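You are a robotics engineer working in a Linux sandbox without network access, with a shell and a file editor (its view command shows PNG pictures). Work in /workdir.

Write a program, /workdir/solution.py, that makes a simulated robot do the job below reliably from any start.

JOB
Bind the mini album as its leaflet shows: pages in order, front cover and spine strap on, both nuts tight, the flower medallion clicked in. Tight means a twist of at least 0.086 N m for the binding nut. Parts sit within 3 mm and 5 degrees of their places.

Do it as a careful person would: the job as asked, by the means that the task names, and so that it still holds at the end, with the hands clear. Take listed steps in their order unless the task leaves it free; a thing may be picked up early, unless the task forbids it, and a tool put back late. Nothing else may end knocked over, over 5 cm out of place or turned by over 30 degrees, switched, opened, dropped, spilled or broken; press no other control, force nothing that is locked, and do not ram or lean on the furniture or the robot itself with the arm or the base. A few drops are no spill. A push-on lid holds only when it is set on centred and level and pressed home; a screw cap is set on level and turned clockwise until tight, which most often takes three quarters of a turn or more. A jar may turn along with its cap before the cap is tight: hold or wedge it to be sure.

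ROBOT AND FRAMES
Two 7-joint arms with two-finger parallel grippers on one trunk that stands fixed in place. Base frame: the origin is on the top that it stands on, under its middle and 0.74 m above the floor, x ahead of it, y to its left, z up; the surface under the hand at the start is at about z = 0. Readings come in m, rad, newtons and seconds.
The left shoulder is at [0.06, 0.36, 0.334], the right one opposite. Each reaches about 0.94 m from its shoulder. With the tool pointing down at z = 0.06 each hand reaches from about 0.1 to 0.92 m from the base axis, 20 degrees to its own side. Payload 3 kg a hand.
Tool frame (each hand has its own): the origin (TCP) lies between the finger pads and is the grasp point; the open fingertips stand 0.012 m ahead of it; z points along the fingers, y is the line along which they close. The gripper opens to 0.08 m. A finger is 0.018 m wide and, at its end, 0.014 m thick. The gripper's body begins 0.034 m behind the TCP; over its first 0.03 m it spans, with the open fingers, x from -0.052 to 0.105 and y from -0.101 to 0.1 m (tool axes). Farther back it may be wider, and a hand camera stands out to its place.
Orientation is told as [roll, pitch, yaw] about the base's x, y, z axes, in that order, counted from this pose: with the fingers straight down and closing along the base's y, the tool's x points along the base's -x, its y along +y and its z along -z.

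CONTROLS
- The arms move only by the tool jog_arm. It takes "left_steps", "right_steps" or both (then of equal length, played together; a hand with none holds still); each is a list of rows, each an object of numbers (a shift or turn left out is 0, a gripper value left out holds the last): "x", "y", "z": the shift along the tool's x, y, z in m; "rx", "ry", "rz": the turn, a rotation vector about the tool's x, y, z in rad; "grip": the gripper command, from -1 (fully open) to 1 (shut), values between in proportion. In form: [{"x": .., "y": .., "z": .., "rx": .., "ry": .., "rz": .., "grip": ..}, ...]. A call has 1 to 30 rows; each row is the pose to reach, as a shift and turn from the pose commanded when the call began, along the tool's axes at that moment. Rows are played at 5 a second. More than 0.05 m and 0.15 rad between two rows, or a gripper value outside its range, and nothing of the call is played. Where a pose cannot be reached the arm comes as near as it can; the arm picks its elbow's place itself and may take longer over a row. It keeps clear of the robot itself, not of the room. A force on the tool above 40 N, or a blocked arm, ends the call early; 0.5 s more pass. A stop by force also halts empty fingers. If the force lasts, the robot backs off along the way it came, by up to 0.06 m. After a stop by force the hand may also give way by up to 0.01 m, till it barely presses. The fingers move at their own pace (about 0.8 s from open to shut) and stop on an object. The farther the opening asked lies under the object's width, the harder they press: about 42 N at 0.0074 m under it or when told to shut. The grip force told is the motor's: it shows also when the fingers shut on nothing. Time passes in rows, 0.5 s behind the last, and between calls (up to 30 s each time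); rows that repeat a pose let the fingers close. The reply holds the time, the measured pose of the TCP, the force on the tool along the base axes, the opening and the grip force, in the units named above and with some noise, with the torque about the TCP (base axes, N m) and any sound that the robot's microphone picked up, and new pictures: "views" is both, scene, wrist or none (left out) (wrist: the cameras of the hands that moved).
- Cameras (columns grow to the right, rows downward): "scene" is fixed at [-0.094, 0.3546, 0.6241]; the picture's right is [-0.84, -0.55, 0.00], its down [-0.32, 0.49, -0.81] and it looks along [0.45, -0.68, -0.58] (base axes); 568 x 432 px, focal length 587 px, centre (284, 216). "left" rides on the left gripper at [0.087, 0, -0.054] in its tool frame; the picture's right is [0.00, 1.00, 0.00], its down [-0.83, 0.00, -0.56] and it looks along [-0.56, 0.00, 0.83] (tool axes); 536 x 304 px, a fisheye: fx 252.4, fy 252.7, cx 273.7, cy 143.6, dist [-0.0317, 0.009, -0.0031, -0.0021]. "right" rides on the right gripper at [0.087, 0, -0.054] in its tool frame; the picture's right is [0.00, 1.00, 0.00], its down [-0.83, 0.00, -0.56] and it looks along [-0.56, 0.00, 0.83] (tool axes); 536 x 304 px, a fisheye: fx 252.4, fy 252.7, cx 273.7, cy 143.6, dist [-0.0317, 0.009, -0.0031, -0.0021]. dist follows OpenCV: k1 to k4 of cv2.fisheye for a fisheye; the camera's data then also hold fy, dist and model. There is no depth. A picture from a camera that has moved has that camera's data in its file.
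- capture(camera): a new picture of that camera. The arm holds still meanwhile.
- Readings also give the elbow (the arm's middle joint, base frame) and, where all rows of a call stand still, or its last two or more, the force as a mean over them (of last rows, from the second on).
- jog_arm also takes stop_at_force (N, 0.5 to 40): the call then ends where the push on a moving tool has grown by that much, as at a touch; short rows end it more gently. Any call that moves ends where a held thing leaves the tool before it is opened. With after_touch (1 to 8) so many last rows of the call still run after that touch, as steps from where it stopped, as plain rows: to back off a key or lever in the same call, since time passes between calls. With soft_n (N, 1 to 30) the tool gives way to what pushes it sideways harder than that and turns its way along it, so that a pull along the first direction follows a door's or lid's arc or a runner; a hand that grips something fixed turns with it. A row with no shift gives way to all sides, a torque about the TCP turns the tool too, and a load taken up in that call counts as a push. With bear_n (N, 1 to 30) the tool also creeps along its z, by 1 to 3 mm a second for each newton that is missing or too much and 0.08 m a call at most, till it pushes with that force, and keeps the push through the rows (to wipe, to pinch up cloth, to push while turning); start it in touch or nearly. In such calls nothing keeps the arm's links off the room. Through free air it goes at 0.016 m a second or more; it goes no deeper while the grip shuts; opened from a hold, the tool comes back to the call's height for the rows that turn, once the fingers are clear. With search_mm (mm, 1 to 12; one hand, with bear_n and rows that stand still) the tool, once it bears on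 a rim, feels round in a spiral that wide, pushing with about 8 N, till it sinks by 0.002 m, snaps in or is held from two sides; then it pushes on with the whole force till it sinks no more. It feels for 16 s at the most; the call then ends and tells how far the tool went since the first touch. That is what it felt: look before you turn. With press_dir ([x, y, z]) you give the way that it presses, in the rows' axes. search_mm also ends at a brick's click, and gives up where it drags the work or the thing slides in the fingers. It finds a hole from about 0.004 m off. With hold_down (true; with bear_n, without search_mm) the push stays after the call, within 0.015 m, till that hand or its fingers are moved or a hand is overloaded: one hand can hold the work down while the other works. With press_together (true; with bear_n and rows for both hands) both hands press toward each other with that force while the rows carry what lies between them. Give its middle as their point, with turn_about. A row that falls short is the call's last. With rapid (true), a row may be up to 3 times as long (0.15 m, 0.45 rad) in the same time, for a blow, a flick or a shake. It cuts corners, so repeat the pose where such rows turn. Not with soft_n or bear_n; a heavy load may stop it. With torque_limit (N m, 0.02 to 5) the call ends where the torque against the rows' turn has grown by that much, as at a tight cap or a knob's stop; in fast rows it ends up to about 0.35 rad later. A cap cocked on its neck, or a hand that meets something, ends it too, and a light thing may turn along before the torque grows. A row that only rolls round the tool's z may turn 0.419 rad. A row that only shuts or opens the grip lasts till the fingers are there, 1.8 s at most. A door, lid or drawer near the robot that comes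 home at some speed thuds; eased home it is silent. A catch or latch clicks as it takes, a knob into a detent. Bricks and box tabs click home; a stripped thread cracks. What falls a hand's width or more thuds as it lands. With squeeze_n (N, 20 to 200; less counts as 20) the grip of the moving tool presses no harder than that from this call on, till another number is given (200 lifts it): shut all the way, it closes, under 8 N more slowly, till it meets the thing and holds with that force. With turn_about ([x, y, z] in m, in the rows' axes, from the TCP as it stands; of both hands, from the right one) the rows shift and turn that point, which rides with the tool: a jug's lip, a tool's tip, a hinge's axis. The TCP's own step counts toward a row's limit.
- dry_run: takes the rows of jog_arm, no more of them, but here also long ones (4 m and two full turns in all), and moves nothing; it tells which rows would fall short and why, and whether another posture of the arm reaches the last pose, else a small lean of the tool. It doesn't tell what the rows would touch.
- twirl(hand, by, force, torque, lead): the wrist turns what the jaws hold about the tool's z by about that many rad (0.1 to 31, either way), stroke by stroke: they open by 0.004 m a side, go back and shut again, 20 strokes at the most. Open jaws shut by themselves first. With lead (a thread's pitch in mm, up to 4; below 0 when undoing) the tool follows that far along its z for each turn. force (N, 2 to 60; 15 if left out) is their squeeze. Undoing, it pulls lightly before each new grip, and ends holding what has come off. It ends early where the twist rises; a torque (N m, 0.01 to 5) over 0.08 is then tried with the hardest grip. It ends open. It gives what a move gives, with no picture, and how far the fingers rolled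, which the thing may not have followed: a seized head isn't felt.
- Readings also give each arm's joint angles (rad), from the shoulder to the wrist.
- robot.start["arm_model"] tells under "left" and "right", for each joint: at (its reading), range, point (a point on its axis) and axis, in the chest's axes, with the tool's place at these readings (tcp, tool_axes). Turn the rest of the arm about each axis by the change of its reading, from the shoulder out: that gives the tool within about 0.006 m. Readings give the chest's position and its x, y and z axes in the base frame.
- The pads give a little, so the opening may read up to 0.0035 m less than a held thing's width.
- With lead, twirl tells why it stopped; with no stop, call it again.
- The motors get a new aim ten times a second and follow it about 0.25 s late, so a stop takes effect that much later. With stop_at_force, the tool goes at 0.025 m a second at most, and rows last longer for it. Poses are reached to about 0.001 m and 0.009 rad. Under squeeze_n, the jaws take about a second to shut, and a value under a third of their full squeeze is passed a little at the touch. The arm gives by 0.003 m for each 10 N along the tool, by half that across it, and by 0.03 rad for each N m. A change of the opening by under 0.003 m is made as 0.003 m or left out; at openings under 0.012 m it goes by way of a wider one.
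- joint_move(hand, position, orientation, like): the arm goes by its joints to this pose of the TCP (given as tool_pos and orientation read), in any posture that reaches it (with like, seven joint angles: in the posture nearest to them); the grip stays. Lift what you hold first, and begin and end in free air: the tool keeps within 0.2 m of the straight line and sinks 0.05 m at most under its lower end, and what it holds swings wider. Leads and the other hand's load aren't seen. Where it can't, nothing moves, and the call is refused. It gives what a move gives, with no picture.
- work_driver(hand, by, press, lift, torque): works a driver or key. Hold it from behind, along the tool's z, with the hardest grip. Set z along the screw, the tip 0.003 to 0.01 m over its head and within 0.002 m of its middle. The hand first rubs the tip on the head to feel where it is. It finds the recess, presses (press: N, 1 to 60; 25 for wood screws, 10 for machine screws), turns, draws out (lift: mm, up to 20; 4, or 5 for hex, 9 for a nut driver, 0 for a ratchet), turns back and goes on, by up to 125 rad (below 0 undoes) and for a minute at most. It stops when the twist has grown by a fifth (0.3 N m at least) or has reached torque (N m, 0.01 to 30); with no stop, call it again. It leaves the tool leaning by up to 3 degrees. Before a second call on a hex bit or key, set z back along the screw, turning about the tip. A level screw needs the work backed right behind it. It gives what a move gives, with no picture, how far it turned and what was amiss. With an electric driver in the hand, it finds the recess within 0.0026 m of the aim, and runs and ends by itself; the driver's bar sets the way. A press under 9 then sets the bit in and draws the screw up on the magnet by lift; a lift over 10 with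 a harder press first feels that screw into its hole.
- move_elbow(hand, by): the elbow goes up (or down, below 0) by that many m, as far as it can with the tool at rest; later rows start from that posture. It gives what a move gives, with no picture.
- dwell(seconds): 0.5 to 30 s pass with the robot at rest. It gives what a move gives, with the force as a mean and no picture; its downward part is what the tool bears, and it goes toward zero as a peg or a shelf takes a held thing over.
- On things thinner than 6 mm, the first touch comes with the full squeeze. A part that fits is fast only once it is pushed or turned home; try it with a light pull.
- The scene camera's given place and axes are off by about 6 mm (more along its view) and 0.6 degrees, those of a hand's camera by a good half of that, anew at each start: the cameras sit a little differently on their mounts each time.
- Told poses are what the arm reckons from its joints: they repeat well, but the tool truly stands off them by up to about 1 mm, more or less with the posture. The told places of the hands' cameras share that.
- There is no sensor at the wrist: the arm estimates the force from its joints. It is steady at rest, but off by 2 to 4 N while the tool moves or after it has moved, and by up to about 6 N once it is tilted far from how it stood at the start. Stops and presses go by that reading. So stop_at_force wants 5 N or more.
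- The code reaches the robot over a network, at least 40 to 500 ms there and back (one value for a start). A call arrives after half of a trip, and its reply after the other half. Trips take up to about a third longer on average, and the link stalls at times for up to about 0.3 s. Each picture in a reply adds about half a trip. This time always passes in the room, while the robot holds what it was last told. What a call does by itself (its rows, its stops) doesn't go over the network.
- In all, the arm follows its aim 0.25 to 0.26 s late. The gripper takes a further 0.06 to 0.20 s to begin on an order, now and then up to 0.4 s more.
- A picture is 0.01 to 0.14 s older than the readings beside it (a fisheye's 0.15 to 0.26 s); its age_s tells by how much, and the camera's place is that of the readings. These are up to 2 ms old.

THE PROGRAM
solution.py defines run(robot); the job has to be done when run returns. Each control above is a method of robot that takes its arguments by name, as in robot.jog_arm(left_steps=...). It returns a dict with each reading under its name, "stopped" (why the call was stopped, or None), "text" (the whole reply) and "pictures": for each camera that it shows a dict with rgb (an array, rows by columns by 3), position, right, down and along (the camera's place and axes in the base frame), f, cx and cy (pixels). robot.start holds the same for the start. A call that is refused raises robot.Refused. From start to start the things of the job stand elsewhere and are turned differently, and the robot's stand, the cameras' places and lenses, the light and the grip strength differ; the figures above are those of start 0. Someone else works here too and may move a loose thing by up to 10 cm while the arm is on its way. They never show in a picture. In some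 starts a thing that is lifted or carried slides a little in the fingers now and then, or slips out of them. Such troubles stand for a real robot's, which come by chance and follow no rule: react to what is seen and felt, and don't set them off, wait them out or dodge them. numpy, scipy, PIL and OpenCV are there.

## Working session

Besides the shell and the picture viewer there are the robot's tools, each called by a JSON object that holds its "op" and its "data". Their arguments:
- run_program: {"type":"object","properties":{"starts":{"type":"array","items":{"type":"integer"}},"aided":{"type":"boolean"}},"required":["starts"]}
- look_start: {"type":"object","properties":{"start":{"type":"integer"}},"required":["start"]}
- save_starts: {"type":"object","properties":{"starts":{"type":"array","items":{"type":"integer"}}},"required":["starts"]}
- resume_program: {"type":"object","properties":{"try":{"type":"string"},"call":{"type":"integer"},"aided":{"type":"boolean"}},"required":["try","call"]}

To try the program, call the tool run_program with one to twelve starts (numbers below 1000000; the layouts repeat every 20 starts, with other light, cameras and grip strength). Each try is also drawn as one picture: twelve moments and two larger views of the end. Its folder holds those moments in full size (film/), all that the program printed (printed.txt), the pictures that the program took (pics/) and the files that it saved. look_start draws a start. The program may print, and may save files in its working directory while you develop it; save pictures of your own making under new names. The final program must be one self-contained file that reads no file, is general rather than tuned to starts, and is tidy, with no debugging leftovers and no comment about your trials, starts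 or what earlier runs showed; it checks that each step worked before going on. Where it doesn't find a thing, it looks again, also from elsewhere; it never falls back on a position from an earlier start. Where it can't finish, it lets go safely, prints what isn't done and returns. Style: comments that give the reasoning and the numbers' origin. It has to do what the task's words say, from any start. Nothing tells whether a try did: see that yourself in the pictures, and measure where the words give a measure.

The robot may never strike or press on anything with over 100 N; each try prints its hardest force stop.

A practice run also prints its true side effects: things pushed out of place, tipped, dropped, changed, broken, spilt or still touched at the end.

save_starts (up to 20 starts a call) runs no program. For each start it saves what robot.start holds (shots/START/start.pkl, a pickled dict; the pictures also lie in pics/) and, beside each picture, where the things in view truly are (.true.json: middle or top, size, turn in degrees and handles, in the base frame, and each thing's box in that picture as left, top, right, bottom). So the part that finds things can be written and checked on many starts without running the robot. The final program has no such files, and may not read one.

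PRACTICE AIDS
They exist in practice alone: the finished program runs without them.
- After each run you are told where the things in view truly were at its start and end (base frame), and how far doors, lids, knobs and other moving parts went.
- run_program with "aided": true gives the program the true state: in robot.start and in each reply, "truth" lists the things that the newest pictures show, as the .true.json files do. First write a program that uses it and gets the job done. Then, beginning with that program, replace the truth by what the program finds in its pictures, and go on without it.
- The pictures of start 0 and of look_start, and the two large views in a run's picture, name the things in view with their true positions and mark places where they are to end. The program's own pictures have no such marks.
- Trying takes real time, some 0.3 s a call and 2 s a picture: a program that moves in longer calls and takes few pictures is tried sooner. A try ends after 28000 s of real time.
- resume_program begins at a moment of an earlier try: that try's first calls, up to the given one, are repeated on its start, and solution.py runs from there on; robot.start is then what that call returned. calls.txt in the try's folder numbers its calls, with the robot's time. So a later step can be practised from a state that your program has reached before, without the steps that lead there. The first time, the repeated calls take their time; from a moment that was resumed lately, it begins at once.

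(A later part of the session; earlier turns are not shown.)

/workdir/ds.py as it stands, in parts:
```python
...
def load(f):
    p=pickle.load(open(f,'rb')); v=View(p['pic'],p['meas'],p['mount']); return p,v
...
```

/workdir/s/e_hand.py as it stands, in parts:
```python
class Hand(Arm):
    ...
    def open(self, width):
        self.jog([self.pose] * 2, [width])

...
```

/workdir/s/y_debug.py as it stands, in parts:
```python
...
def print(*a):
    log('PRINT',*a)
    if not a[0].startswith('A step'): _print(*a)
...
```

{"op": "run_program", "data": {"starts": [620,621,622,623,624,625,626,627,628,629,630,631]}}

```text
start 620: the program ran to its end; ended at 1446 s after 875 calls; force stops 0; side effects: none; picture: runs/057_start620/film.png
truly, at the start (base frame, m): album back cover middle [0.261, -0.221, 0.012], turned 97.0 degrees; album page middle [0.434, -0.427, 0.017], turned -88.0 degrees; album page middle [0.425, -0.075, 0.017], turned -88.0 degrees; album page middle [0.432, -0.339, 0.017], turned -88.0 degrees; album page middle [0.427, -0.163, 0.017], turned -88.0 degrees; album front cover middle [0.429, -0.251, 0.018], turned -88.0 degrees; spine strap middle [0.203, -0.059, 0.021], turned -65.0 degrees; binding nut middle [0.224, -0.385, 0.014], turned 112.0 degrees; binding nut middle [0.225, -0.431, 0.014], turned 112.0 degrees; flower medallion middle [0.224, -0.105, 0.02], turned -65.0 degrees; album leaflet middle [0.617, -0.204, 0.133], turned -90.0 degrees; brush glue middle [0.445, 0.07, 0.068], turned -90.0 degrees; nut board middle [0.233, -0.408, 0.004], turned -68.0 degrees; page board middle [0.429, -0.251, 0.008], turned -88.0 degrees; inked core middle [0.38, 0.07, 0.02], turned -90.0 degrees; navy card back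 middle [0.452, 0.14, 0.019], turned -90.0 degrees
truly, at the end (base frame, m): album back cover middle [0.278, -0.206, 0.012], turned 99.0 degrees; album page middle [0.277, -0.206, 0.004], turned 99.0 degrees; album page middle [0.277, -0.206, 0.007], turned 99.0 degrees; album page middle [0.277, -0.206, 0.009], turned 99.0 degrees; album page middle [0.277, -0.206, 0.012], turned 99.0 degrees; album front cover middle [0.277, -0.206, 0.014], turned 99.0 degrees; spine strap middle [0.281, -0.227, 0.02], turned -81.0 degrees; binding nut middle [0.249, -0.232, 0.023], turned 91.0 degrees; binding nut middle [0.312, -0.222, 0.023], turned 82.0 degrees; flower medallion middle [0.276, -0.198, 0.02], turned -131.0 degrees
A step did not work out: the green page has slipped out of the fingers
A step did not work out: the front cover has slipped out of the fingers
The album is bound.

start 621: the program ran to its end; ended at 1172 s after 802 calls; force stops 0; side effects: none; picture: runs/057_start621/film.png
truly, at the start (base frame, m): album back cover middle [0.266, -0.117, 0.012], turned 78.0 degrees; album page middle [0.438, -0.301, 0.017], turned -88.0 degrees; album page middle [0.429, 0.051, 0.017], turned -88.0 degrees; album page middle [0.436, -0.213, 0.017], turned -88.0 degrees; album page middle [0.431, -0.037, 0.017], turned -88.0 degrees; album front cover middle [0.434, -0.125, 0.018], turned -88.0 degrees; spine strap middle [0.234, 0.051, 0.021], turned -83.0 degrees; binding nut middle [0.178, -0.249, 0.014], turned 83.0 degrees; binding nut middle [0.208, -0.284, 0.014], turned 105.0 degrees; flower medallion middle [0.241, 0.001, 0.02], turned -83.0 degrees; album leaflet middle [0.625, -0.049, 0.133], turned -92.0 degrees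; brush glue middle [0.445, 0.17, 0.068], turned -90.0 degrees; navy card back middle [0.452, 0.24, 0.019], turned -90.0 degrees; inked core middle [0.38, 0.17, 0.02], turned -90.0 degrees; page board middle [0.434, -0.125, 0.008], turned -88.0 degrees; right layer board middle [0.375, 0.205, 0.022], turned -90.0 degrees
truly, at the end (base frame, m): album back cover middle [0.27, -0.116, 0.012], turned 81.0 degrees; album page middle [0.27, -0.116, 0.004], turned 80.0 degrees; album page middle [0.27, -0.116, 0.007], turned 81.0 degrees; album page middle [0.27, -0.116, 0.009], turned 81.0 degrees; album page middle [0.27, -0.116, 0.012], turned 81.0 degrees; album front cover middle [0.27, -0.116, 0.014], turned 81.0 degrees; spine strap middle [0.267, -0.137, 0.02], turned -99.0 degrees; binding nut middle [0.299, -0.142, 0.023], turned 68.0 degrees; binding nut middle [0.235, -0.132, 0.023], turned 108.0 degrees; flower medallion middle [0.272, -0.108, 0.02], turned -123.0 degrees
The album is bound.

start 622: the program ran to its end; ended at 1316 s after 813 calls; force stops 0; side effects: none; picture: runs/057_start622/film.png
truly, at the start (base frame, m): album back cover middle [0.163, -0.083, 0.012], turned -94.0 degrees; album page middle [0.308, -0.297, 0.017], turned -90.0 degrees; album page middle [0.308, 0.055, 0.017], turned -90.0 degrees; album page middle [0.308, -0.209, 0.017], turned -90.0 degrees; album page middle [0.308, -0.033, 0.017], turned -90.0 degrees; album front cover middle [0.308, -0.121, 0.018], turned -90.0 degrees; spine strap middle [0.163, 0.062, 0.021], turned -69.0 degrees; binding nut middle [0.105, -0.17, 0.014], turned 104.0 degrees; binding nut middle [0.117, -0.218, 0.014], turned 104.0 degrees; flower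 medallion middle [0.181, 0.016, 0.02], turned -69.0 degrees; album leaflet middle [0.512, -0.001, 0.133], turned -94.0 degrees; brush glue middle [0.345, 0.22, 0.068], turned -90.0 degrees; navy card back middle [0.352, 0.29, 0.019], turned -90.0 degrees; inked core middle [0.28, 0.22, 0.02], turned -90.0 degrees; right layer board middle [0.275, 0.255, 0.022], turned -90.0 degrees; picture disc middle [0.28, 0.29, 0.019], turned -90.0 degrees
truly, at the end (base frame, m): album back cover middle [0.162, -0.088, 0.012], turned -97.0 degrees; album page middle [0.162, -0.088, 0.004], turned -97.0 degrees; album page middle [0.162, -0.088, 0.007], turned -96.0 degrees; album page middle [0.162, -0.088, 0.009], turned -96.0 degrees; album page middle [0.162, -0.088, 0.012], turned -96.0 degrees; album front cover middle [0.162, -0.088, 0.014], turned -97.0 degrees; spine strap middle [0.165, -0.067, 0.02], turned -97.0 degrees; binding nut middle [0.133, -0.063, 0.023], turned 52.0 degrees; binding nut middle [0.196, -0.071, 0.023], turned 83.0 degrees; flower medallion middle [0.161, -0.096, 0.02], turned -149.0 degrees; charm leaflet middle [0.534, 0.46, 0.133], turned -90.0 degrees; brush glue middle [0.345, 0.22, 0.068], turned -90.0 degrees
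The album is bound.

start 623: the program ran to its end; ended at 1347 s after 877 calls; force stops 0; side effects: none; picture: runs/057_start623/film.png
truly, at the start (base frame, m): album back cover middle [0.271, -0.089, 0.012], turned -114.0 degrees; album page middle [0.436, -0.304, 0.017], turned -90.0 degrees; album page middle [0.434, 0.048, 0.017], turned -90.0 degrees; album page middle [0.436, -0.216, 0.017], turned -90.0 degrees; album page middle [0.435, -0.04, 0.017], turned -90.0 degrees; album front cover middle [0.435, -0.128, 0.018], turned -90.0 degrees; spine strap middle [0.303, 0.081, 0.021], turned -97.0 degrees; binding nut middle [0.273, -0.221, 0.014], turned 94.0 degrees; binding nut middle [0.284, -0.286, 0.014], turned -11.0 degrees; flower medallion middle [0.297, 0.031, 0.02], turned -97.0 degrees; album leaflet middle [0.604, -0.168, 0.133], turned -92.0 degrees; page board middle [0.435, -0.128, 0.008], turned -90.0 degrees; brush glue middle [0.445, 0.17, 0.068], turned -90.0 degrees; nut board middle [0.275, -0.245, 0.004], turned -86.0 degrees; navy card back middle [0.452, 0.24, 0.019], turned -90.0 degrees; charm leaflet middle [0.634, 0.41, 0.133], turned -90.0 degrees
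truly, at the end (base frame, m): album back cover middle [0.265, -0.081, 0.012], turned -106.0 degrees; album page middle [0.266, -0.081, 0.004], turned -107.0 degrees; album page middle [0.265, -0.081, 0.007], turned -107.0 degrees; album page middle [0.266, -0.081, 0.009], turned -106.0 degrees; album page middle [0.266, -0.081, 0.012], turned -106.0 degrees; album front cover middle [0.266, -0.081, 0.014], turned -106.0 degrees; spine strap middle [0.271, -0.061, 0.02], turned -106.0 degrees; binding nut middle [0.302, -0.07, 0.023], turned 116.0 degrees; binding nut middle [0.241, -0.052, 0.023], turned -12.0 degrees; flower medallion middle [0.263, -0.089, 0.02], turned -114.0 degrees
The album is bound.

start 624: the program ran to its end; ended at 1190 s after 800 calls; force stops 0; side effects: none; picture: runs/057_start624/film.png
truly, at the start (base frame, m): album back cover middle [0.245, -0.129, 0.012], turned -77.0 degrees; album page middle [0.441, -0.337, 0.017], turned -87.0 degrees; album page middle [0.425, 0.014, 0.017], turned -87.0 degrees; album page middle [0.437, -0.249, 0.017], turned -87.0 degrees; album page middle [0.429, -0.073, 0.017], turned -87.0 degrees; album front cover middle [0.433, -0.161, 0.018], turned -87.0 degrees; spine strap middle [0.162, 0.034, 0.021], turned -62.0 degrees; binding nut middle [0.292, -0.248, 0.014], turned 91.0 degrees; binding nut middle [0.293, -0.298, 0.014], turned 91.0 degrees; flower medallion middle [0.186, -0.01, 0.02], turned -62.0 degrees; album leaflet middle [0.613, -0.053, 0.133], turned -89.0 degrees; brush glue middle [0.445, 0.17, 0.068], turned -90.0 degrees; nut board middle [0.292, -0.273, 0.004], turned -89.0 degrees; page board middle [0.433, -0.161, 0.008], turned -87.0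 degrees; navy card back middle [0.452, 0.24, 0.019], turned -90.0 degrees; charm leaflet middle [0.634, 0.41, 0.133], turned -90.0 degrees
truly, at the end (base frame, m): album back cover middle [0.243, -0.132, 0.012], turned -76.0 degrees; album page middle [0.243, -0.131, 0.004], turned -76.0 degrees; album page middle [0.243, -0.131, 0.007], turned -76.0 degrees; album page middle [0.243, -0.132, 0.009], turned -76.0 degrees; album page middle [0.243, -0.132, 0.012], turned -76.0 degrees; album front cover middle [0.243, -0.132, 0.014], turned -76.0 degrees; spine strap middle [0.238, -0.111, 0.02], turned -76.0 degrees; binding nut middle [0.207, -0.119, 0.023], turned 75.0 degrees; binding nut middle [0.269, -0.104, 0.023], turned 85.0 degrees; flower medallion middle [0.245, -0.139, 0.02], turned -123.0 degrees
The album is bound.

start 625: the program ran to its end; ended at 1282 s after 799 calls; force stops 0; side effects: none; picture: runs/057_start625/film.png
truly, at the start (base frame, m): album back cover middle [0.189, -0.06, 0.012], turned -102.0 degrees; album page middle [0.329, -0.325, 0.017], turned -88.0 degrees; album page middle [0.314, 0.026, 0.017], turned -88.0 degrees; album page middle [0.325, -0.238, 0.017], turned -88.0 degrees; album page middle [0.318, -0.062, 0.017], turned -88.0 degrees; album front cover middle [0.322, -0.15, 0.018], turned -88.0 degrees; spine strap middle [0.134, 0.087, 0.021], turned -92.0 degrees; flower medallion middle [0.132, 0.038, 0.02], turned -92.0 degrees; album leaflet middle [0.511, -0.019, 0.133], turned -93.0 degrees; brush glue middle [0.345, 0.22, 0.068], turned -90.0 degrees; page board middle [0.322, -0.15, 0.008], turned -88.0 degrees; navy card back middle [0.352, 0.29, 0.019], turned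 -90.0 degrees; charm leaflet middle [0.534, 0.46, 0.133], turned -90.0 degrees; inked core middle [0.28, 0.22, 0.02], turned -90.0 degrees; right layer board middle [0.275, 0.255, 0.022], turned -90.0 degrees; picture disc middle [0.28, 0.29, 0.019], turned -90.0 degrees
truly, at the end (base frame, m): album back cover middle [0.188, -0.055, 0.012], turned -97.0 degrees; album page middle [0.188, -0.055, 0.004], turned -96.0 degrees; album page middle [0.188, -0.055, 0.007], turned -96.0 degrees; album page middle [0.188, -0.055, 0.009], turned -97.0 degrees; album page middle [0.188, -0.055, 0.012], turned -97.0 degrees; album front cover middle [0.188, -0.054, 0.014], turned -97.0 degrees; spine strap middle [0.191, -0.034, 0.02], turned -97.0 degrees; binding nut middle [0.223, -0.038, 0.023], turned 75.0 degrees; binding nut middle [0.159, -0.03, 0.023], turned -141.0 degrees; flower medallion middle [0.187, -0.062, 0.02], turned -156.0 degrees; charm leaflet middle [0.534, 0.46, 0.133], turned -90.0 degrees; brush glue middle [0.345, 0.22, 0.068], turned -90.0 degrees
The album is bound.

start 626: the program ran to its end; ended at 1216 s after 804 calls; force stops 0; side effects: none; picture: runs/057_start626/film.png
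truly, at the start (base frame, m): album back cover middle [0.201, -0.082, 0.012], turned -61.0 degrees; album page middle [0.387, -0.286, 0.017], turned -88.0 degrees; album page middle [0.376, 0.065, 0.017], turned -88.0 degrees; album page middle [0.384, -0.198, 0.017], turned -88.0 degrees; album page middle [0.379, -0.023, 0.017], turned -88.0 degrees; album front cover middle [0.381, -0.11, 0.018], turned -88.0 degrees; spine strap middle [0.222, 0.081, 0.021], turned -100.0 degrees; binding nut middle [0.21, -0.232, 0.014], turned 66.0 degrees; binding nut middle [0.19, -0.278, 0.014], turned 66.0 degrees; flower medallion middle [0.213, 0.032, 0.02], turned -100.0 degrees; brush glue middle [0.395, 0.22, 0.068], turned -90.0 degrees; album leaflet middle [0.57, -0.042, 0.133], turned -87.0 degrees; navy card back middle [0.402, 0.29, 0.019], turned -90.0 degrees; page board middle [0.381, -0.11, 0.008], turned -88.0 degrees; inked core middle [0.33, 0.22, 0.02], turned -90.0 degrees; right layer board middle [0.325, 0.255, 0.022], turned -90.0 degrees
truly, at the end (base frame, m): album back cover middle [0.195, -0.085, 0.012], turned -61.0 degrees; album page middle [0.195, -0.085, 0.004], turned -61.0 degrees; album page middle [0.195, -0.085, 0.007], turned -61.0 degrees; album page middle [0.196, -0.085, 0.009], turned -60.0 degrees; album page middle [0.195, -0.085, 0.012], turned -61.0 degrees; album front cover middle [0.195, -0.085, 0.014], turned -61.0 degrees; spine strap middle [0.185, -0.067, 0.02], turned -60.0 degrees; binding nut middle [0.213, -0.051, 0.023], turned 49.0 degrees; binding nut middle [0.157, -0.083, 0.023], turned 45.0 degrees; flower medallion middle [0.199, -0.092, 0.02], turned -116.0 degrees; brush glue middle [0.395, 0.22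, 0.068], turned -90.0 degrees
The album is bound.

start 627: the program ran to its end; ended at 1139 s after 801 calls; force stops 0; side effects: none; picture: runs/057_start627/film.png
truly, at the start (base frame, m): album back cover middle [0.232, -0.121, 0.012], turned -92.0 degrees; album page middle [0.363, -0.314, 0.017], turned -92.0 degrees; album page middle [0.377, 0.038, 0.017], turned -92.0 degrees; album page middle [0.367, -0.226, 0.017], turned -92.0 degrees; album page middle [0.374, -0.05, 0.017], turned -92.0 degrees; album front cover middle [0.37, -0.138, 0.018], turned -92.0 degrees; spine strap middle [0.214, 0.071, 0.021], turned -126.0 degrees; binding nut middle [0.199, -0.264, 0.014], turned -168.0 degrees; binding nut middle [0.238, -0.295, 0.014], turned 120.0 degrees; flower medallion middle [0.185, 0.03, 0.02], turned -126.0 degrees; album leaflet middle [0.555, -0.053, 0.133], turned -93.0 degrees; brush glue middle [0.395, 0.22, 0.068], turned -90.0 degrees; page board middle [0.37, -0.138, 0.008], turned -92.0 degrees; inked core middle [0.33, 0.22, 0.02], turned -90.0 degrees; navy card back middle [0.402, 0.29, 0.019], turned -90.0 degrees; nut board middle [0.226, -0.273, 0.004], turned -60.0 degrees
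truly, at the end (base frame, m): album back cover middle [0.226, -0.123, 0.012], turned -87.0 degrees; album page middle [0.226, -0.123, 0.004], turned -87.0 degrees; album page middle [0.226, -0.123, 0.007], turned -87.0 degrees; album page middle [0.226, -0.123, 0.009], turned -87.0 degrees; album page middle [0.226, -0.123, 0.012], turned -87.0 degrees; album front cover middle [0.226, -0.122, 0.014], turned -87.0 degrees; spine strap middle [0.224, -0.102, 0.02], turned -87.0 degrees; binding nut middle [0.193, -0.103, 0.023], turned 164.0 degrees; binding nut middle [0.257, -0.1, 0.023], turned 113.0 degrees; flower medallion middle [0.226, -0.13, 0.02], turned -167.0 degrees; brush glue middle [0.395, 0.22, 0.068], turned -90.0 degrees
The album is bound.

start 628: the program ran to its end; ended at 1238 s after 838 calls; force stops 0; side effects: none; picture: runs/057_start628/film.png
truly, at the start (base frame, m): album back cover middle [0.24, -0.078, 0.012], turned -82.0 degrees; album page middle [0.379, -0.328, 0.017], turned -87.0 degrees; album page middle [0.361, 0.024, 0.017], turned -87.0 degrees; album page middle [0.374, -0.24, 0.017], turned -87.0 degrees; album page middle [0.366, -0.064, 0.017], turned -87.0 degrees; album front cover middle [0.37, -0.152, 0.018], turned -87.0 degrees; spine strap middle [0.199, 0.094, 0.021], turned -93.0 degrees; binding nut middle [0.132, -0.204, 0.014], turned 89.0 degrees; binding nut middle [0.15, -0.233, 0.014], turned 10.0 degrees; flower medallion middle [0.197, 0.044, 0.02], turned -93.0 degrees; brush glue middle [0.395, 0.22, 0.068], turned -90.0 degrees; album leaflet middle [0.565, -0.137, 0.133], turned -86.0 degrees; navy card back middle [0.402, 0.29, 0.019], turned -90.0 degrees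; inked core middle [0.33, 0.22, 0.02], turned -90.0 degrees; page board middle [0.37, -0.152, 0.008], turned -87.0 degrees; right layer board middle [0.325, 0.255, 0.022], turned -90.0 degrees
truly, at the end (base frame, m): album back cover middle [0.235, -0.079, 0.012], turned -80.0 degrees; album page middle [0.235, -0.079, 0.004], turned -80.0 degrees; album page middle [0.236, -0.079, 0.007], turned -80.0 degrees; album page middle [0.236, -0.079, 0.009], turned -80.0 degrees; album page middle [0.235, -0.079, 0.012], turned -80.0 degrees; album front cover middle [0.236, -0.079, 0.014], turned -80.0 degrees; spine strap middle [0.231, -0.059, 0.02], turned -80.0 degrees; binding nut middle [0.2, -0.064, 0.023], turned 88.0 degrees; binding nut middle [0.263, -0.053, 0.023], turned 19.0 degrees; flower medallion middle [0.237, -0.087, 0.02], turned -144.0 degrees; brush glue middle [0.395, 0.22, 0.068], turned -90.0 degrees
The album is bound.

start 629: the program ran to its end; ended at 1464 s after 877 calls; force stops 0; side effects: none; picture: runs/057_start629/film.png
truly, at the start (base frame, m): album back cover middle [0.231, -0.104, 0.012], turned -17.0 degrees; album page middle [0.379, -0.292, 0.017], turned -92.0 degrees; album page middle [0.388, 0.06, 0.017], turned -92.0 degrees; album page middle [0.381, -0.204, 0.017], turned -92.0 degrees; album page middle [0.386, -0.028, 0.017], turned -92.0 degrees; album front cover middle [0.384, -0.116, 0.018], turned -92.0 degrees; spine strap middle [0.202, 0.106, 0.021], turned -116.0 degrees; binding nut middle [0.25, -0.224, 0.014], turned -42.0 degrees; binding nut middle [0.245, -0.305, 0.014], turned 10.0 degrees; flower medallion middle [0.18, 0.061, 0.02], turned -116.0 degrees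; album leaflet middle [0.578, -0.149, 0.133], turned -88.0 degrees; navy card back middle [0.402, 0.29, 0.019], turned -90.0 degrees; charm leaflet middle [0.584, 0.46, 0.133], turned -90.0 degrees; right layer board middle [0.325, 0.255, 0.022], turned -90.0 degrees; nut board middle [0.258, -0.266, 0.004], turned -96.0 degrees; page board middle [0.384, -0.116, 0.008], turned -92.0 degrees
truly, at the end (base frame, m): album back cover middle [0.231, -0.107, 0.012], turned -21.0 degrees; album page middle [0.231, -0.107, 0.004], turned -20.0 degrees; album page middle [0.23, -0.107, 0.007], turned -21.0 degrees; album page middle [0.231, -0.107, 0.009], turned -20.0 degrees; album page middle [0.231, -0.107, 0.012], turned -21.0 degrees; album front cover middle [0.231, -0.107, 0.014], turned -20.0 degrees; spine strap middle [0.211, -0.099, 0.02], turned -20.0 degrees; binding nut middle [0.222, -0.07, 0.023], turned -73.0 degrees; binding nut middle [0.2, -0.13, 0.023], turned -36.0 degrees; flower medallion middle [0.238, -0.109, 0.02], turned -121.0 degrees; brush glue middle [0.395, 0.22, 0.068], turned -90.0 degrees
A step did not work out: the red page has slipped out of the fingers
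A step did not work out: the front cover has slipped out of the fingers
The album is bound.

start 630: the program ran to its end; ended at 1325 s after 813 calls; force stops 0; side effects: none; picture: runs/057_start630/film.png
truly, at the start (base frame, m): album back cover middle [0.259, -0.169, 0.012], turned -88.0 degrees; album page middle [0.409, -0.333, 0.017], turned -90.0 degrees; album page middle [0.409, 0.019, 0.017], turned -90.0 degrees; album page middle [0.409, -0.245, 0.017], turned -90.0 degrees; album page middle [0.409, -0.069, 0.017], turned -90.0 degrees; album front cover middle [0.409, -0.157, 0.018], turned -90.0 degrees; spine strap middle [0.263, -0.023, 0.021], turned -69.0 degrees; binding nut middle [0.214, -0.291, 0.014], turned 121.0 degrees; binding nut middle [0.24, -0.334, 0.014], turned 121.0 degrees; flower medallion middle [0.281, -0.07, 0.02], turned -69.0 degrees; brush glue middle [0.445, 0.12, 0.068], turned -90.0 degrees; navy card back middle [0.452, 0.19, 0.019], turned -90.0 degrees; album leaflet middle [0.609, -0.24, 0.133], turned -87.0 degrees; inked core middle [0.38, 0.12, 0.02], turned -90.0 degrees; right layer board middle [0.375, 0.155, 0.022], turned -90.0 degrees; picture disc middle [0.38, 0.19, 0.019], turned -90.0 degrees
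truly, at the end (base frame, m): album back cover middle [0.259, -0.176, 0.012], turned -82.0 degrees; album page middle [0.258, -0.176, 0.004], turned -82.0 degrees; album page middle [0.258, -0.176, 0.007], turned -83.0 degrees; album page middle [0.259, -0.176, 0.009], turned -82.0 degrees; album page middle [0.258, -0.176, 0.012], turned -82.0 degrees; album front cover middle [0.258, -0.176, 0.014], turned -82.0 degrees; spine strap middle [0.256, -0.155, 0.02], turned -82.0 degrees; binding nut middle [0.287, -0.151, 0.023], turned 113.0 degrees; binding nut middle [0.224, -0.16, 0.023], turned 118.0 degrees; flower medallion middle [0.26, -0.184, 0.02], turned -152.0 degrees
The album is bound.

start 631: the program ran to its end; ended at 1186 s after 827 calls; force stops 0; side effects: none; picture: runs/057_start631/film.png
truly, at the start (base frame, m): album back cover middle [0.187, -0.067, 0.012], turned -115.0 degrees; album page middle [0.36, -0.269, 0.017], turned -91.0 degrees; album page middle [0.368, 0.083, 0.017], turned -91.0 degrees; album page middle [0.362, -0.181, 0.017], turned -91.0 degrees; album page middle [0.366, -0.005, 0.017], turned -91.0 degrees; album front cover middle [0.364, -0.093, 0.018], turned -91.0 degrees; spine strap middle [0.165, 0.085, 0.021], turned -82.0 degrees; binding nut middle [0.168, -0.246, 0.014], turned -87.0 degrees; binding nut middle [0.195, -0.286, 0.014], turned 109.0 degrees; flower medallion middle [0.172, 0.035, 0.02], turned -82.0 degrees; album leaflet middle [0.558, -0.119, 0.133], turned -83.0 degrees; brush glue middle [0.395, 0.22, 0.068], turned -90.0 degrees; page board middle [0.364, -0.093, 0.008], turned -91.0 degrees; charm leaflet middle [0.584, 0.46, 0.133], turned -90.0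 degrees; nut board middle [0.187, -0.262, 0.004], turned -71.0 degrees; navy card back middle [0.402, 0.29, 0.019], turned -90.0 degrees
truly, at the end (base frame, m): album back cover middle [0.182, -0.067, 0.012], turned -113.0 degrees; album page middle [0.182, -0.067, 0.004], turned -112.0 degrees; album page middle [0.182, -0.067, 0.007], turned -112.0 degrees; album page middle [0.182, -0.068, 0.009], turned -112.0 degrees; album page middle [0.182, -0.067, 0.012], turned -112.0 degrees; album front cover middle [0.182, -0.068, 0.014], turned -112.0 degrees; spine strap middle [0.189, -0.048, 0.02], turned -112.0 degrees; binding nut middle [0.16, -0.036, 0.023], turned -93.0 degrees; binding nut middle [0.22, -0.06, 0.023], turned 112.0 degrees; flower medallion middle [0.179, -0.075, 0.02], turned -179.0 degrees; brush glue middle [0.395, 0.22, 0.068], turned -90.0 degrees
The album is bound.
```

```bash
cd /workdir && cmp solution.py tidy_v1.py && echo same && ls runs/057_start620 && cat runs/057_start620/printed.txt
```

```text
same
calls.txt
film
film.png
pics
printed.txt
solution.py
A step did not work out: the green page has slipped out of the fingers
A step did not work out: the front cover has slipped out of the fingers
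The album is bound.
```

View /workdir/runs/057_start629/film.png

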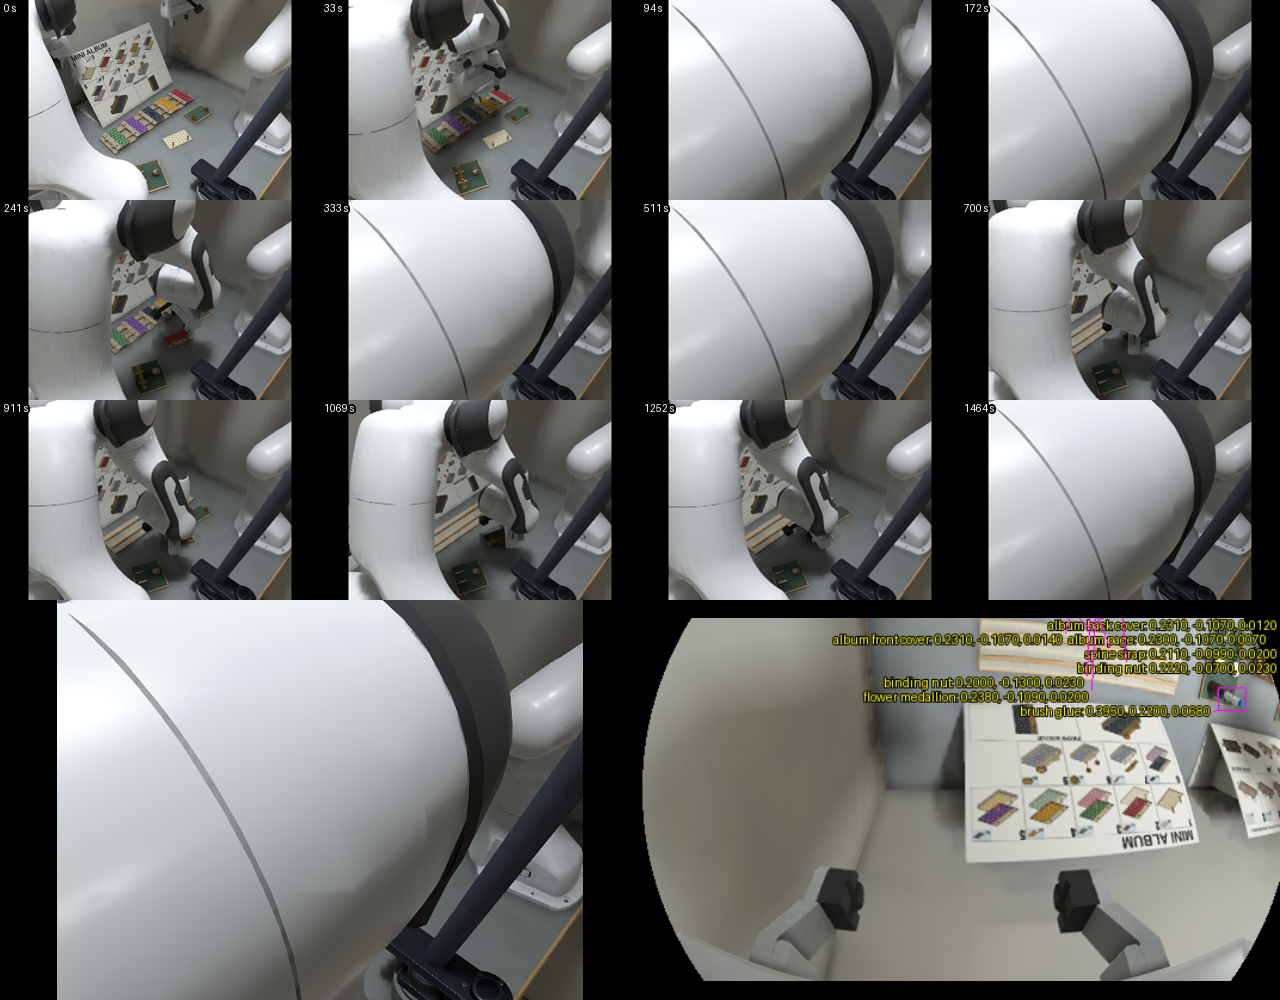

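```bash
cd /workdir && cat res.py && cat s/z_1.py && tail -n 30 runs/057_start621/calls.txt | cut -c1-220; ls runs/057_start621/pics | tail -n 4; python - <<'EOF'
import glob,cv2,numpy as np
ims=[]
for d in sorted(glob.glob('/workdir/runs/057_*')):
    f=sorted(glob.glob(d+'/pics/*.png'))[-1]; im=cv2.imread(f)[:,60:480].copy(); cv2.putText(im,d[-3:],(5,20),0,.7,(255,255,255),2); ims.append(im)
cv2.imwrite('/tmp/o.png',np.vstack([np.hstack(ims[i:i+4]) for i in (0,4,8)]))
EOF
```

```text
"""res.py RUN CHECKPOINT zscript : builds solution.py with the state embedded; prints the call to resume at"""
import sys,glob,json,subprocess,re
d=sorted(glob.glob('/workdir/runs/%s*'%sys.argv[1]))[0]
st=json.load(open(f'{d}/cp_{sys.argv[2]}.json'))
subprocess.run(['./mk.sh',sys.argv[3]])
open('/workdir/solution.py','a').write('\nSTATE=%r\n'%st)
L=[l for l in open(d+'/calls.txt') if 'dwell' in l]
def t(l): return float(l.split()[1])
print(d.split('/')[-1],st['time'],min(L,key=lambda l:abs(t(l)-st['time'])))

def run(robot):
    J=fresh(robot); t=time.time(); J.survey(); log('cpu',time.time()-t)
    for p,l in J.leads.items(): log(p.name,[mm(pose_of(x)[:4]) for x in l])
    checkpoint(J,'survey')
    for part in CARDS:
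        J.stack(part); checkpoint(J,part.name.split()[0])
    J.put_in(STRAP,J.thread); checkpoint(J,'strap')
    for i in (0,1):
        J.post=POSTS[i]
        J.put_in(NUT,J.start_nut,J.screw); checkpoint(J,'nut%d'%i)
    J.put_in(MEDALLION,J.start_medallion,J.click); checkpoint(J,'medallion')
773 1135.5 s jog_arm
774 1136.6 s dwell
775 1136.7 s capture
776 1137.8 s jog_arm
777 1138.7 s jog_arm
778 1139.7 s jog_arm
779 1141.2 s jog_arm
780 1142.3 s dwell
781 1142.3 s capture
782 1143.6 s jog_arm
783 1145.2 s jog_arm
784 1146.3 s jog_arm
785 1146.5 s dry_run
786 1150.6 s jog_arm
787 1151.7 s dwell
788 1151.8 s capture
789 1151.9 s dry_run
790 1153.5 s jog_arm
791 1154.6 s dwell
792 1154.6 s capture
793 1154.8 s dry_run
794 1157.3 s jog_arm
795 1159.1 s jog_arm
796 1160.3 s jog_arm
797 1164.9 s jog_arm
798 1166.5 s jog_arm
799 1167.5 s jog_arm
800 1168.4 s jog_arm
801 1171.4 s joint_move
802 1172.2 s jog_arm
839_left.json
839_left.png
843_left.json
843_left.png
```

View /tmp/o.png

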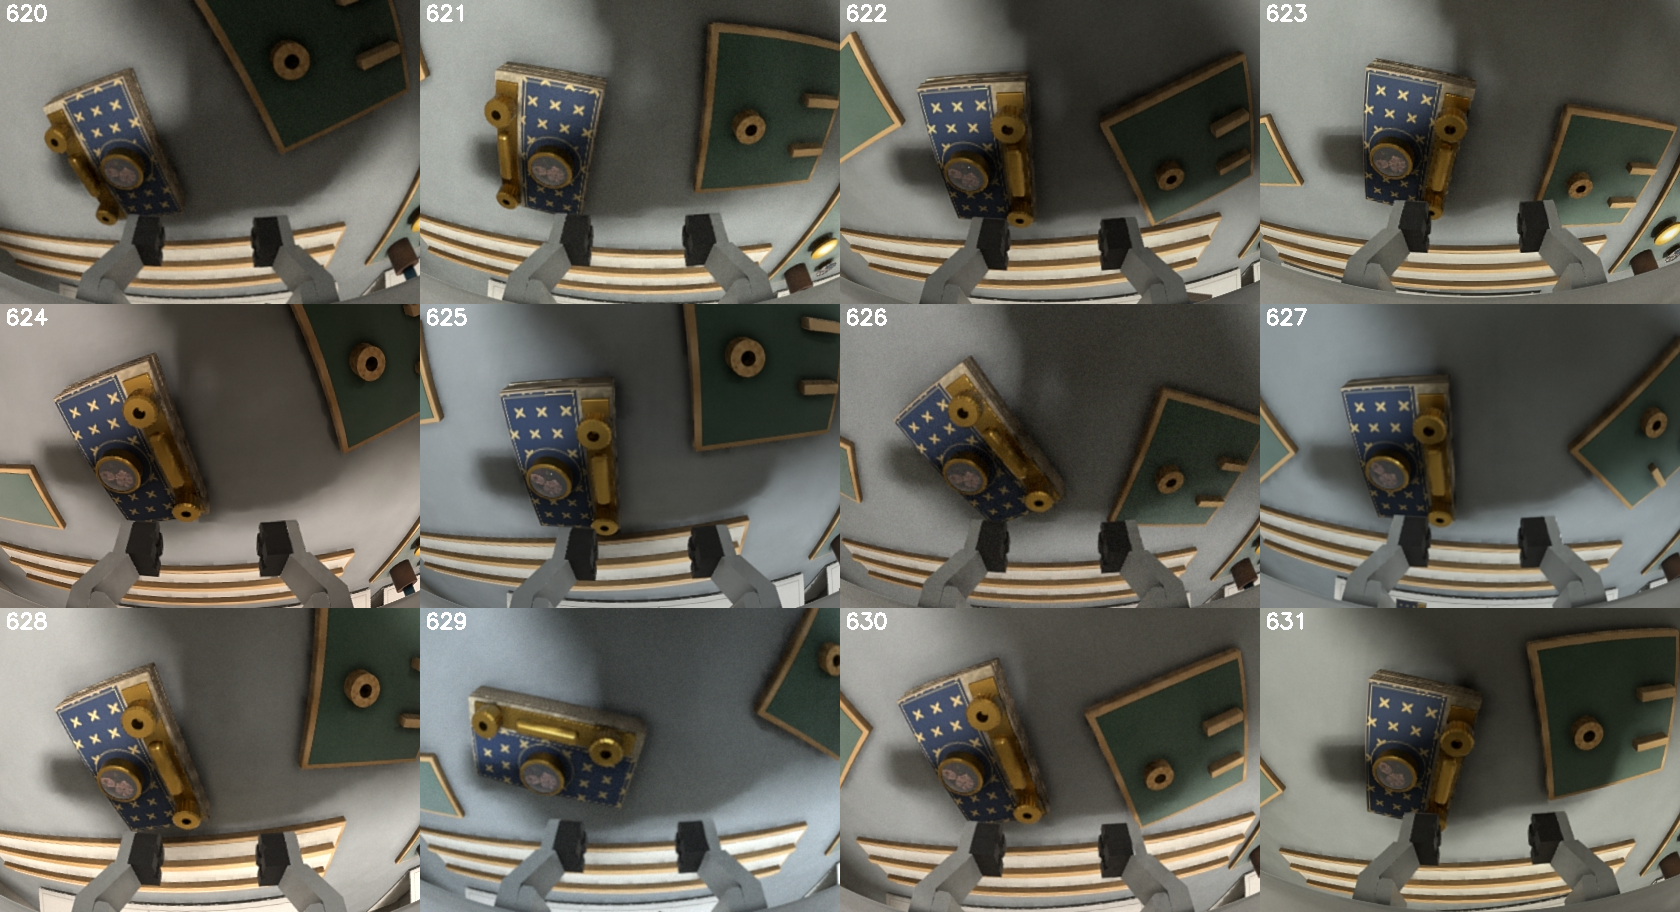

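```bash
cd /workdir; ls *.png /tmp/*.png 2>/dev/null | head -40; python - <<'EOF'
import json,glob
f=sorted(glob.glob('shots/0/**/*.true.json',recursive=True))
for x in f:
    for t in json.load(open(x)):
        if 'medal' in t['name'] or 'nut' == t['name'][-3:] or 'strap' in t['name']: print(t)
EOF
```

```text
/tmp/m.png
/tmp/medallion.png
/tmp/nut.png
/tmp/o.png
/tmp/strap.pngTraceback (most recent call last):
  File "<stdin>", line 5, in <module>
TypeError: string indices must be integers, not 'str'
```

```bash
cd /workdir && python - <<'EOF'
import json,glob,cv2,numpy as np
for x in sorted(glob.glob('shots/0/**/*.true.json',recursive=True))[:3]:
    j=json.load(open(x)); print(x,{k:(v if not isinstance(v,list) else len(v)) for k,v in j.items()})
    for v in j.values():
        if isinstance(v,list):
            for t in v:
                if isinstance(t,dict) and ('medal' in t['name'] or 'nut' == t['name'][-3:] or 'strap' in t['name']): print(t)
fs=sorted(glob.glob('runs/057_start62[17]/pics/*.png'))
print(fs[:12])
ims=[cv2.imread(f)[:304,:536] for f in sorted(glob.glob('runs/057_start627/pics/*t.png'))[:9]]
cv2.imwrite('/tmp/o.png',np.vstack([np.hstack(ims[i:i+3]) for i in (0,3,6)]))
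EOF
```

```text
shots/0/pics/000_left.true.json {'time_s': 0.0, 'things': 16}
{'name': 'spine strap', 'centre': [0.203, -0.059, 0.021], 'size': [0.013, 0.09, 0.009], 'yaw': -65.0, 'tilt': 0, 'foot_top_z': [0.016, 0.025]}
{'name': 'binding nut', 'centre': [0.224, -0.385, 0.014], 'size': [0.016, 0.016, 0.012], 'yaw': 112.0, 'tilt': 0, 'foot_top_z': [0.008, 0.02]}
{'name': 'binding nut', 'centre': [0.225, -0.431, 0.014], 'size': [0.016, 0.016, 0.012], 'yaw': 112.0, 'tilt': 0, 'foot_top_z': [0.008, 0.02]}
{'name': 'flower medallion', 'centre': [0.224, -0.105, 0.02], 'size': [0.026, 0.026, 0.013], 'yaw': -65.0, 'tilt': 0, 'foot_top_z': [0.013, 0.027]}
shots/0/pics/000_right.true.json {'time_s': 0.0, 'things': 16}
{'name': 'spine strap', 'centre': [0.203, -0.059, 0.021], 'size': [0.013, 0.09, 0.009], 'yaw': -65.0, 'tilt': 0, 'foot_top_z': [0.016, 0.025], 'box': [501, -19, 537, 48]}
{'name': 'binding nut', 'centre': [0.224, -0.385, 0.014], 'size': [0.016, 0.016, 0.012], 'yaw': 112.0, 'tilt': 0, 'foot_top_z': [0.008, 0.02], 'box': [367, -36, 384, -20]}
{'name': 'binding nut', 'centre': [0.225, -0.431, 0.014], 'size': [0.016, 0.016, 0.012], 'yaw': 112.0, 'tilt': 0, 'foot_top_z': [0.008, 0.02], 'box': [333, -40, 349, -26]}
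{'name': 'flower medallion', 'centre': [0.224, -0.105, 0.02], 'size': [0.026, 0.026, 0.013], 'yaw': -65.0, 'tilt': 0, 'foot_top_z': [0.013, 0.027], 'box': [500, 7, 518, 32]}
shots/0/pics/000_scene.true.json {'time_s': 0.0, 'things': 16}
{'name': 'spine strap', 'centre': [0.203, -0.059, 0.021], 'size': [0.013, 0.09, 0.009], 'yaw': -65.0, 'tilt': 0, 'foot_top_z': [0.016, 0.025], 'box': [229, 361, 298, 377]}
{'name': 'binding nut', 'centre': [0.224, -0.385, 0.014], 'size': [0.016, 0.016, 0.012], 'yaw': 112.0, 'tilt': 0, 'foot_top_z': [0.008, 0.02], 'box': [357, 233, 367, 243]}
{'name': 'binding nut', 'centre': [0.225, -0.431, 0.014], 'size': [0.016, 0.016, 0.012], 'yaw': 112.0, 'tilt': 0, 'foot_top_z': [0.008, 0.02], 'box': [368, 219, 378, 229]}
{'name': 'flower medallion', 'centre': [0.224, -0.105, 0.02], 'size': [0.026, 0.026, 0.013], 'yaw': -65.0, 'tilt': 0, 'foot_top_z': [0.013, 0.027], 'box': [260, 330, 279, 348]}
['runs/057_start621/pics/000_left.png', 'runs/057_start621/pics/000_right.png', 'runs/057_start621/pics/000_scene.png', 'runs/057_start621/pics/013_left.png', 'runs/057_start621/pics/018_left.png', 'runs/057_start621/pics/024_left.png', 'runs/057_start621/pics/030_left.png', 'runs/057_start621/pics/036_left.png', 'runs/057_start621/pics/042_left.png', 'runs/057_start621/pics/047_left.png', 'runs/057_start621/pics/057_right.png', 'runs/057_start621/pics/063_right.png']
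```

View /tmp/o.png

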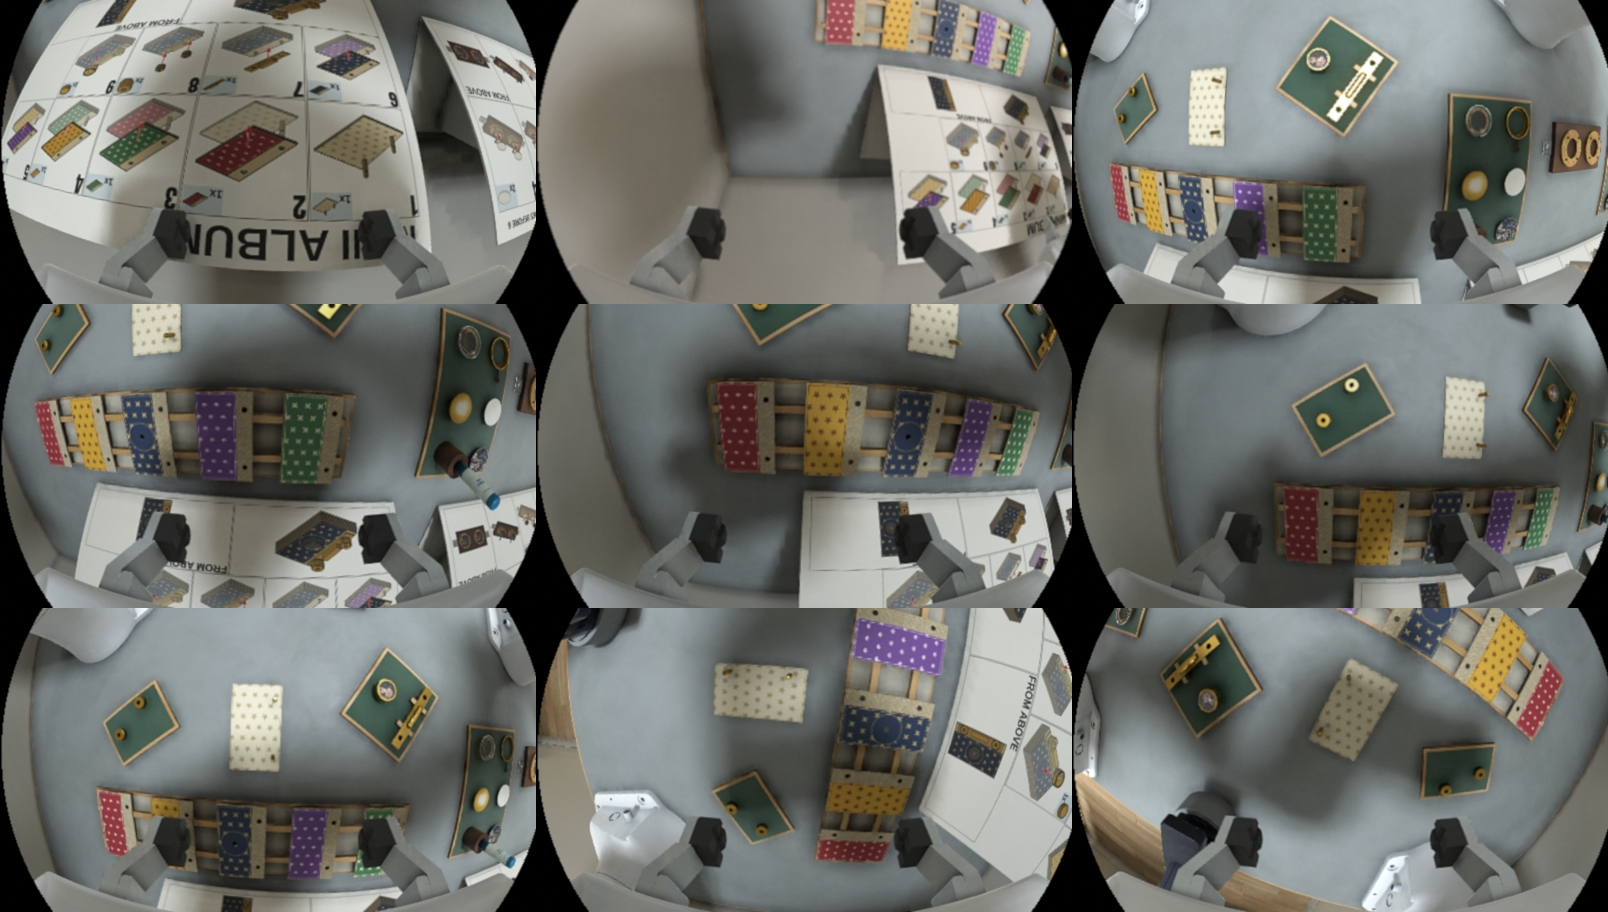

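```bash
cd /workdir && python - <<'EOF'
import glob,cv2,numpy as np
fs=sorted(glob.glob('runs/057_start627/pics/*t.png'))
def c(k,x,y,r=45): return cv2.resize(cv2.imread(fs[k])[max(0,y-r):max(0,y-r)+2*r,x-r:x+r],(480,480),interpolation=cv2.INTER_CUBIC)
cv2.imwrite('/tmp/o.png',np.hstack([c(7,441,140),c(3,315,236),c(0,100,55)]))
EOF
```

```text
(no output)
```

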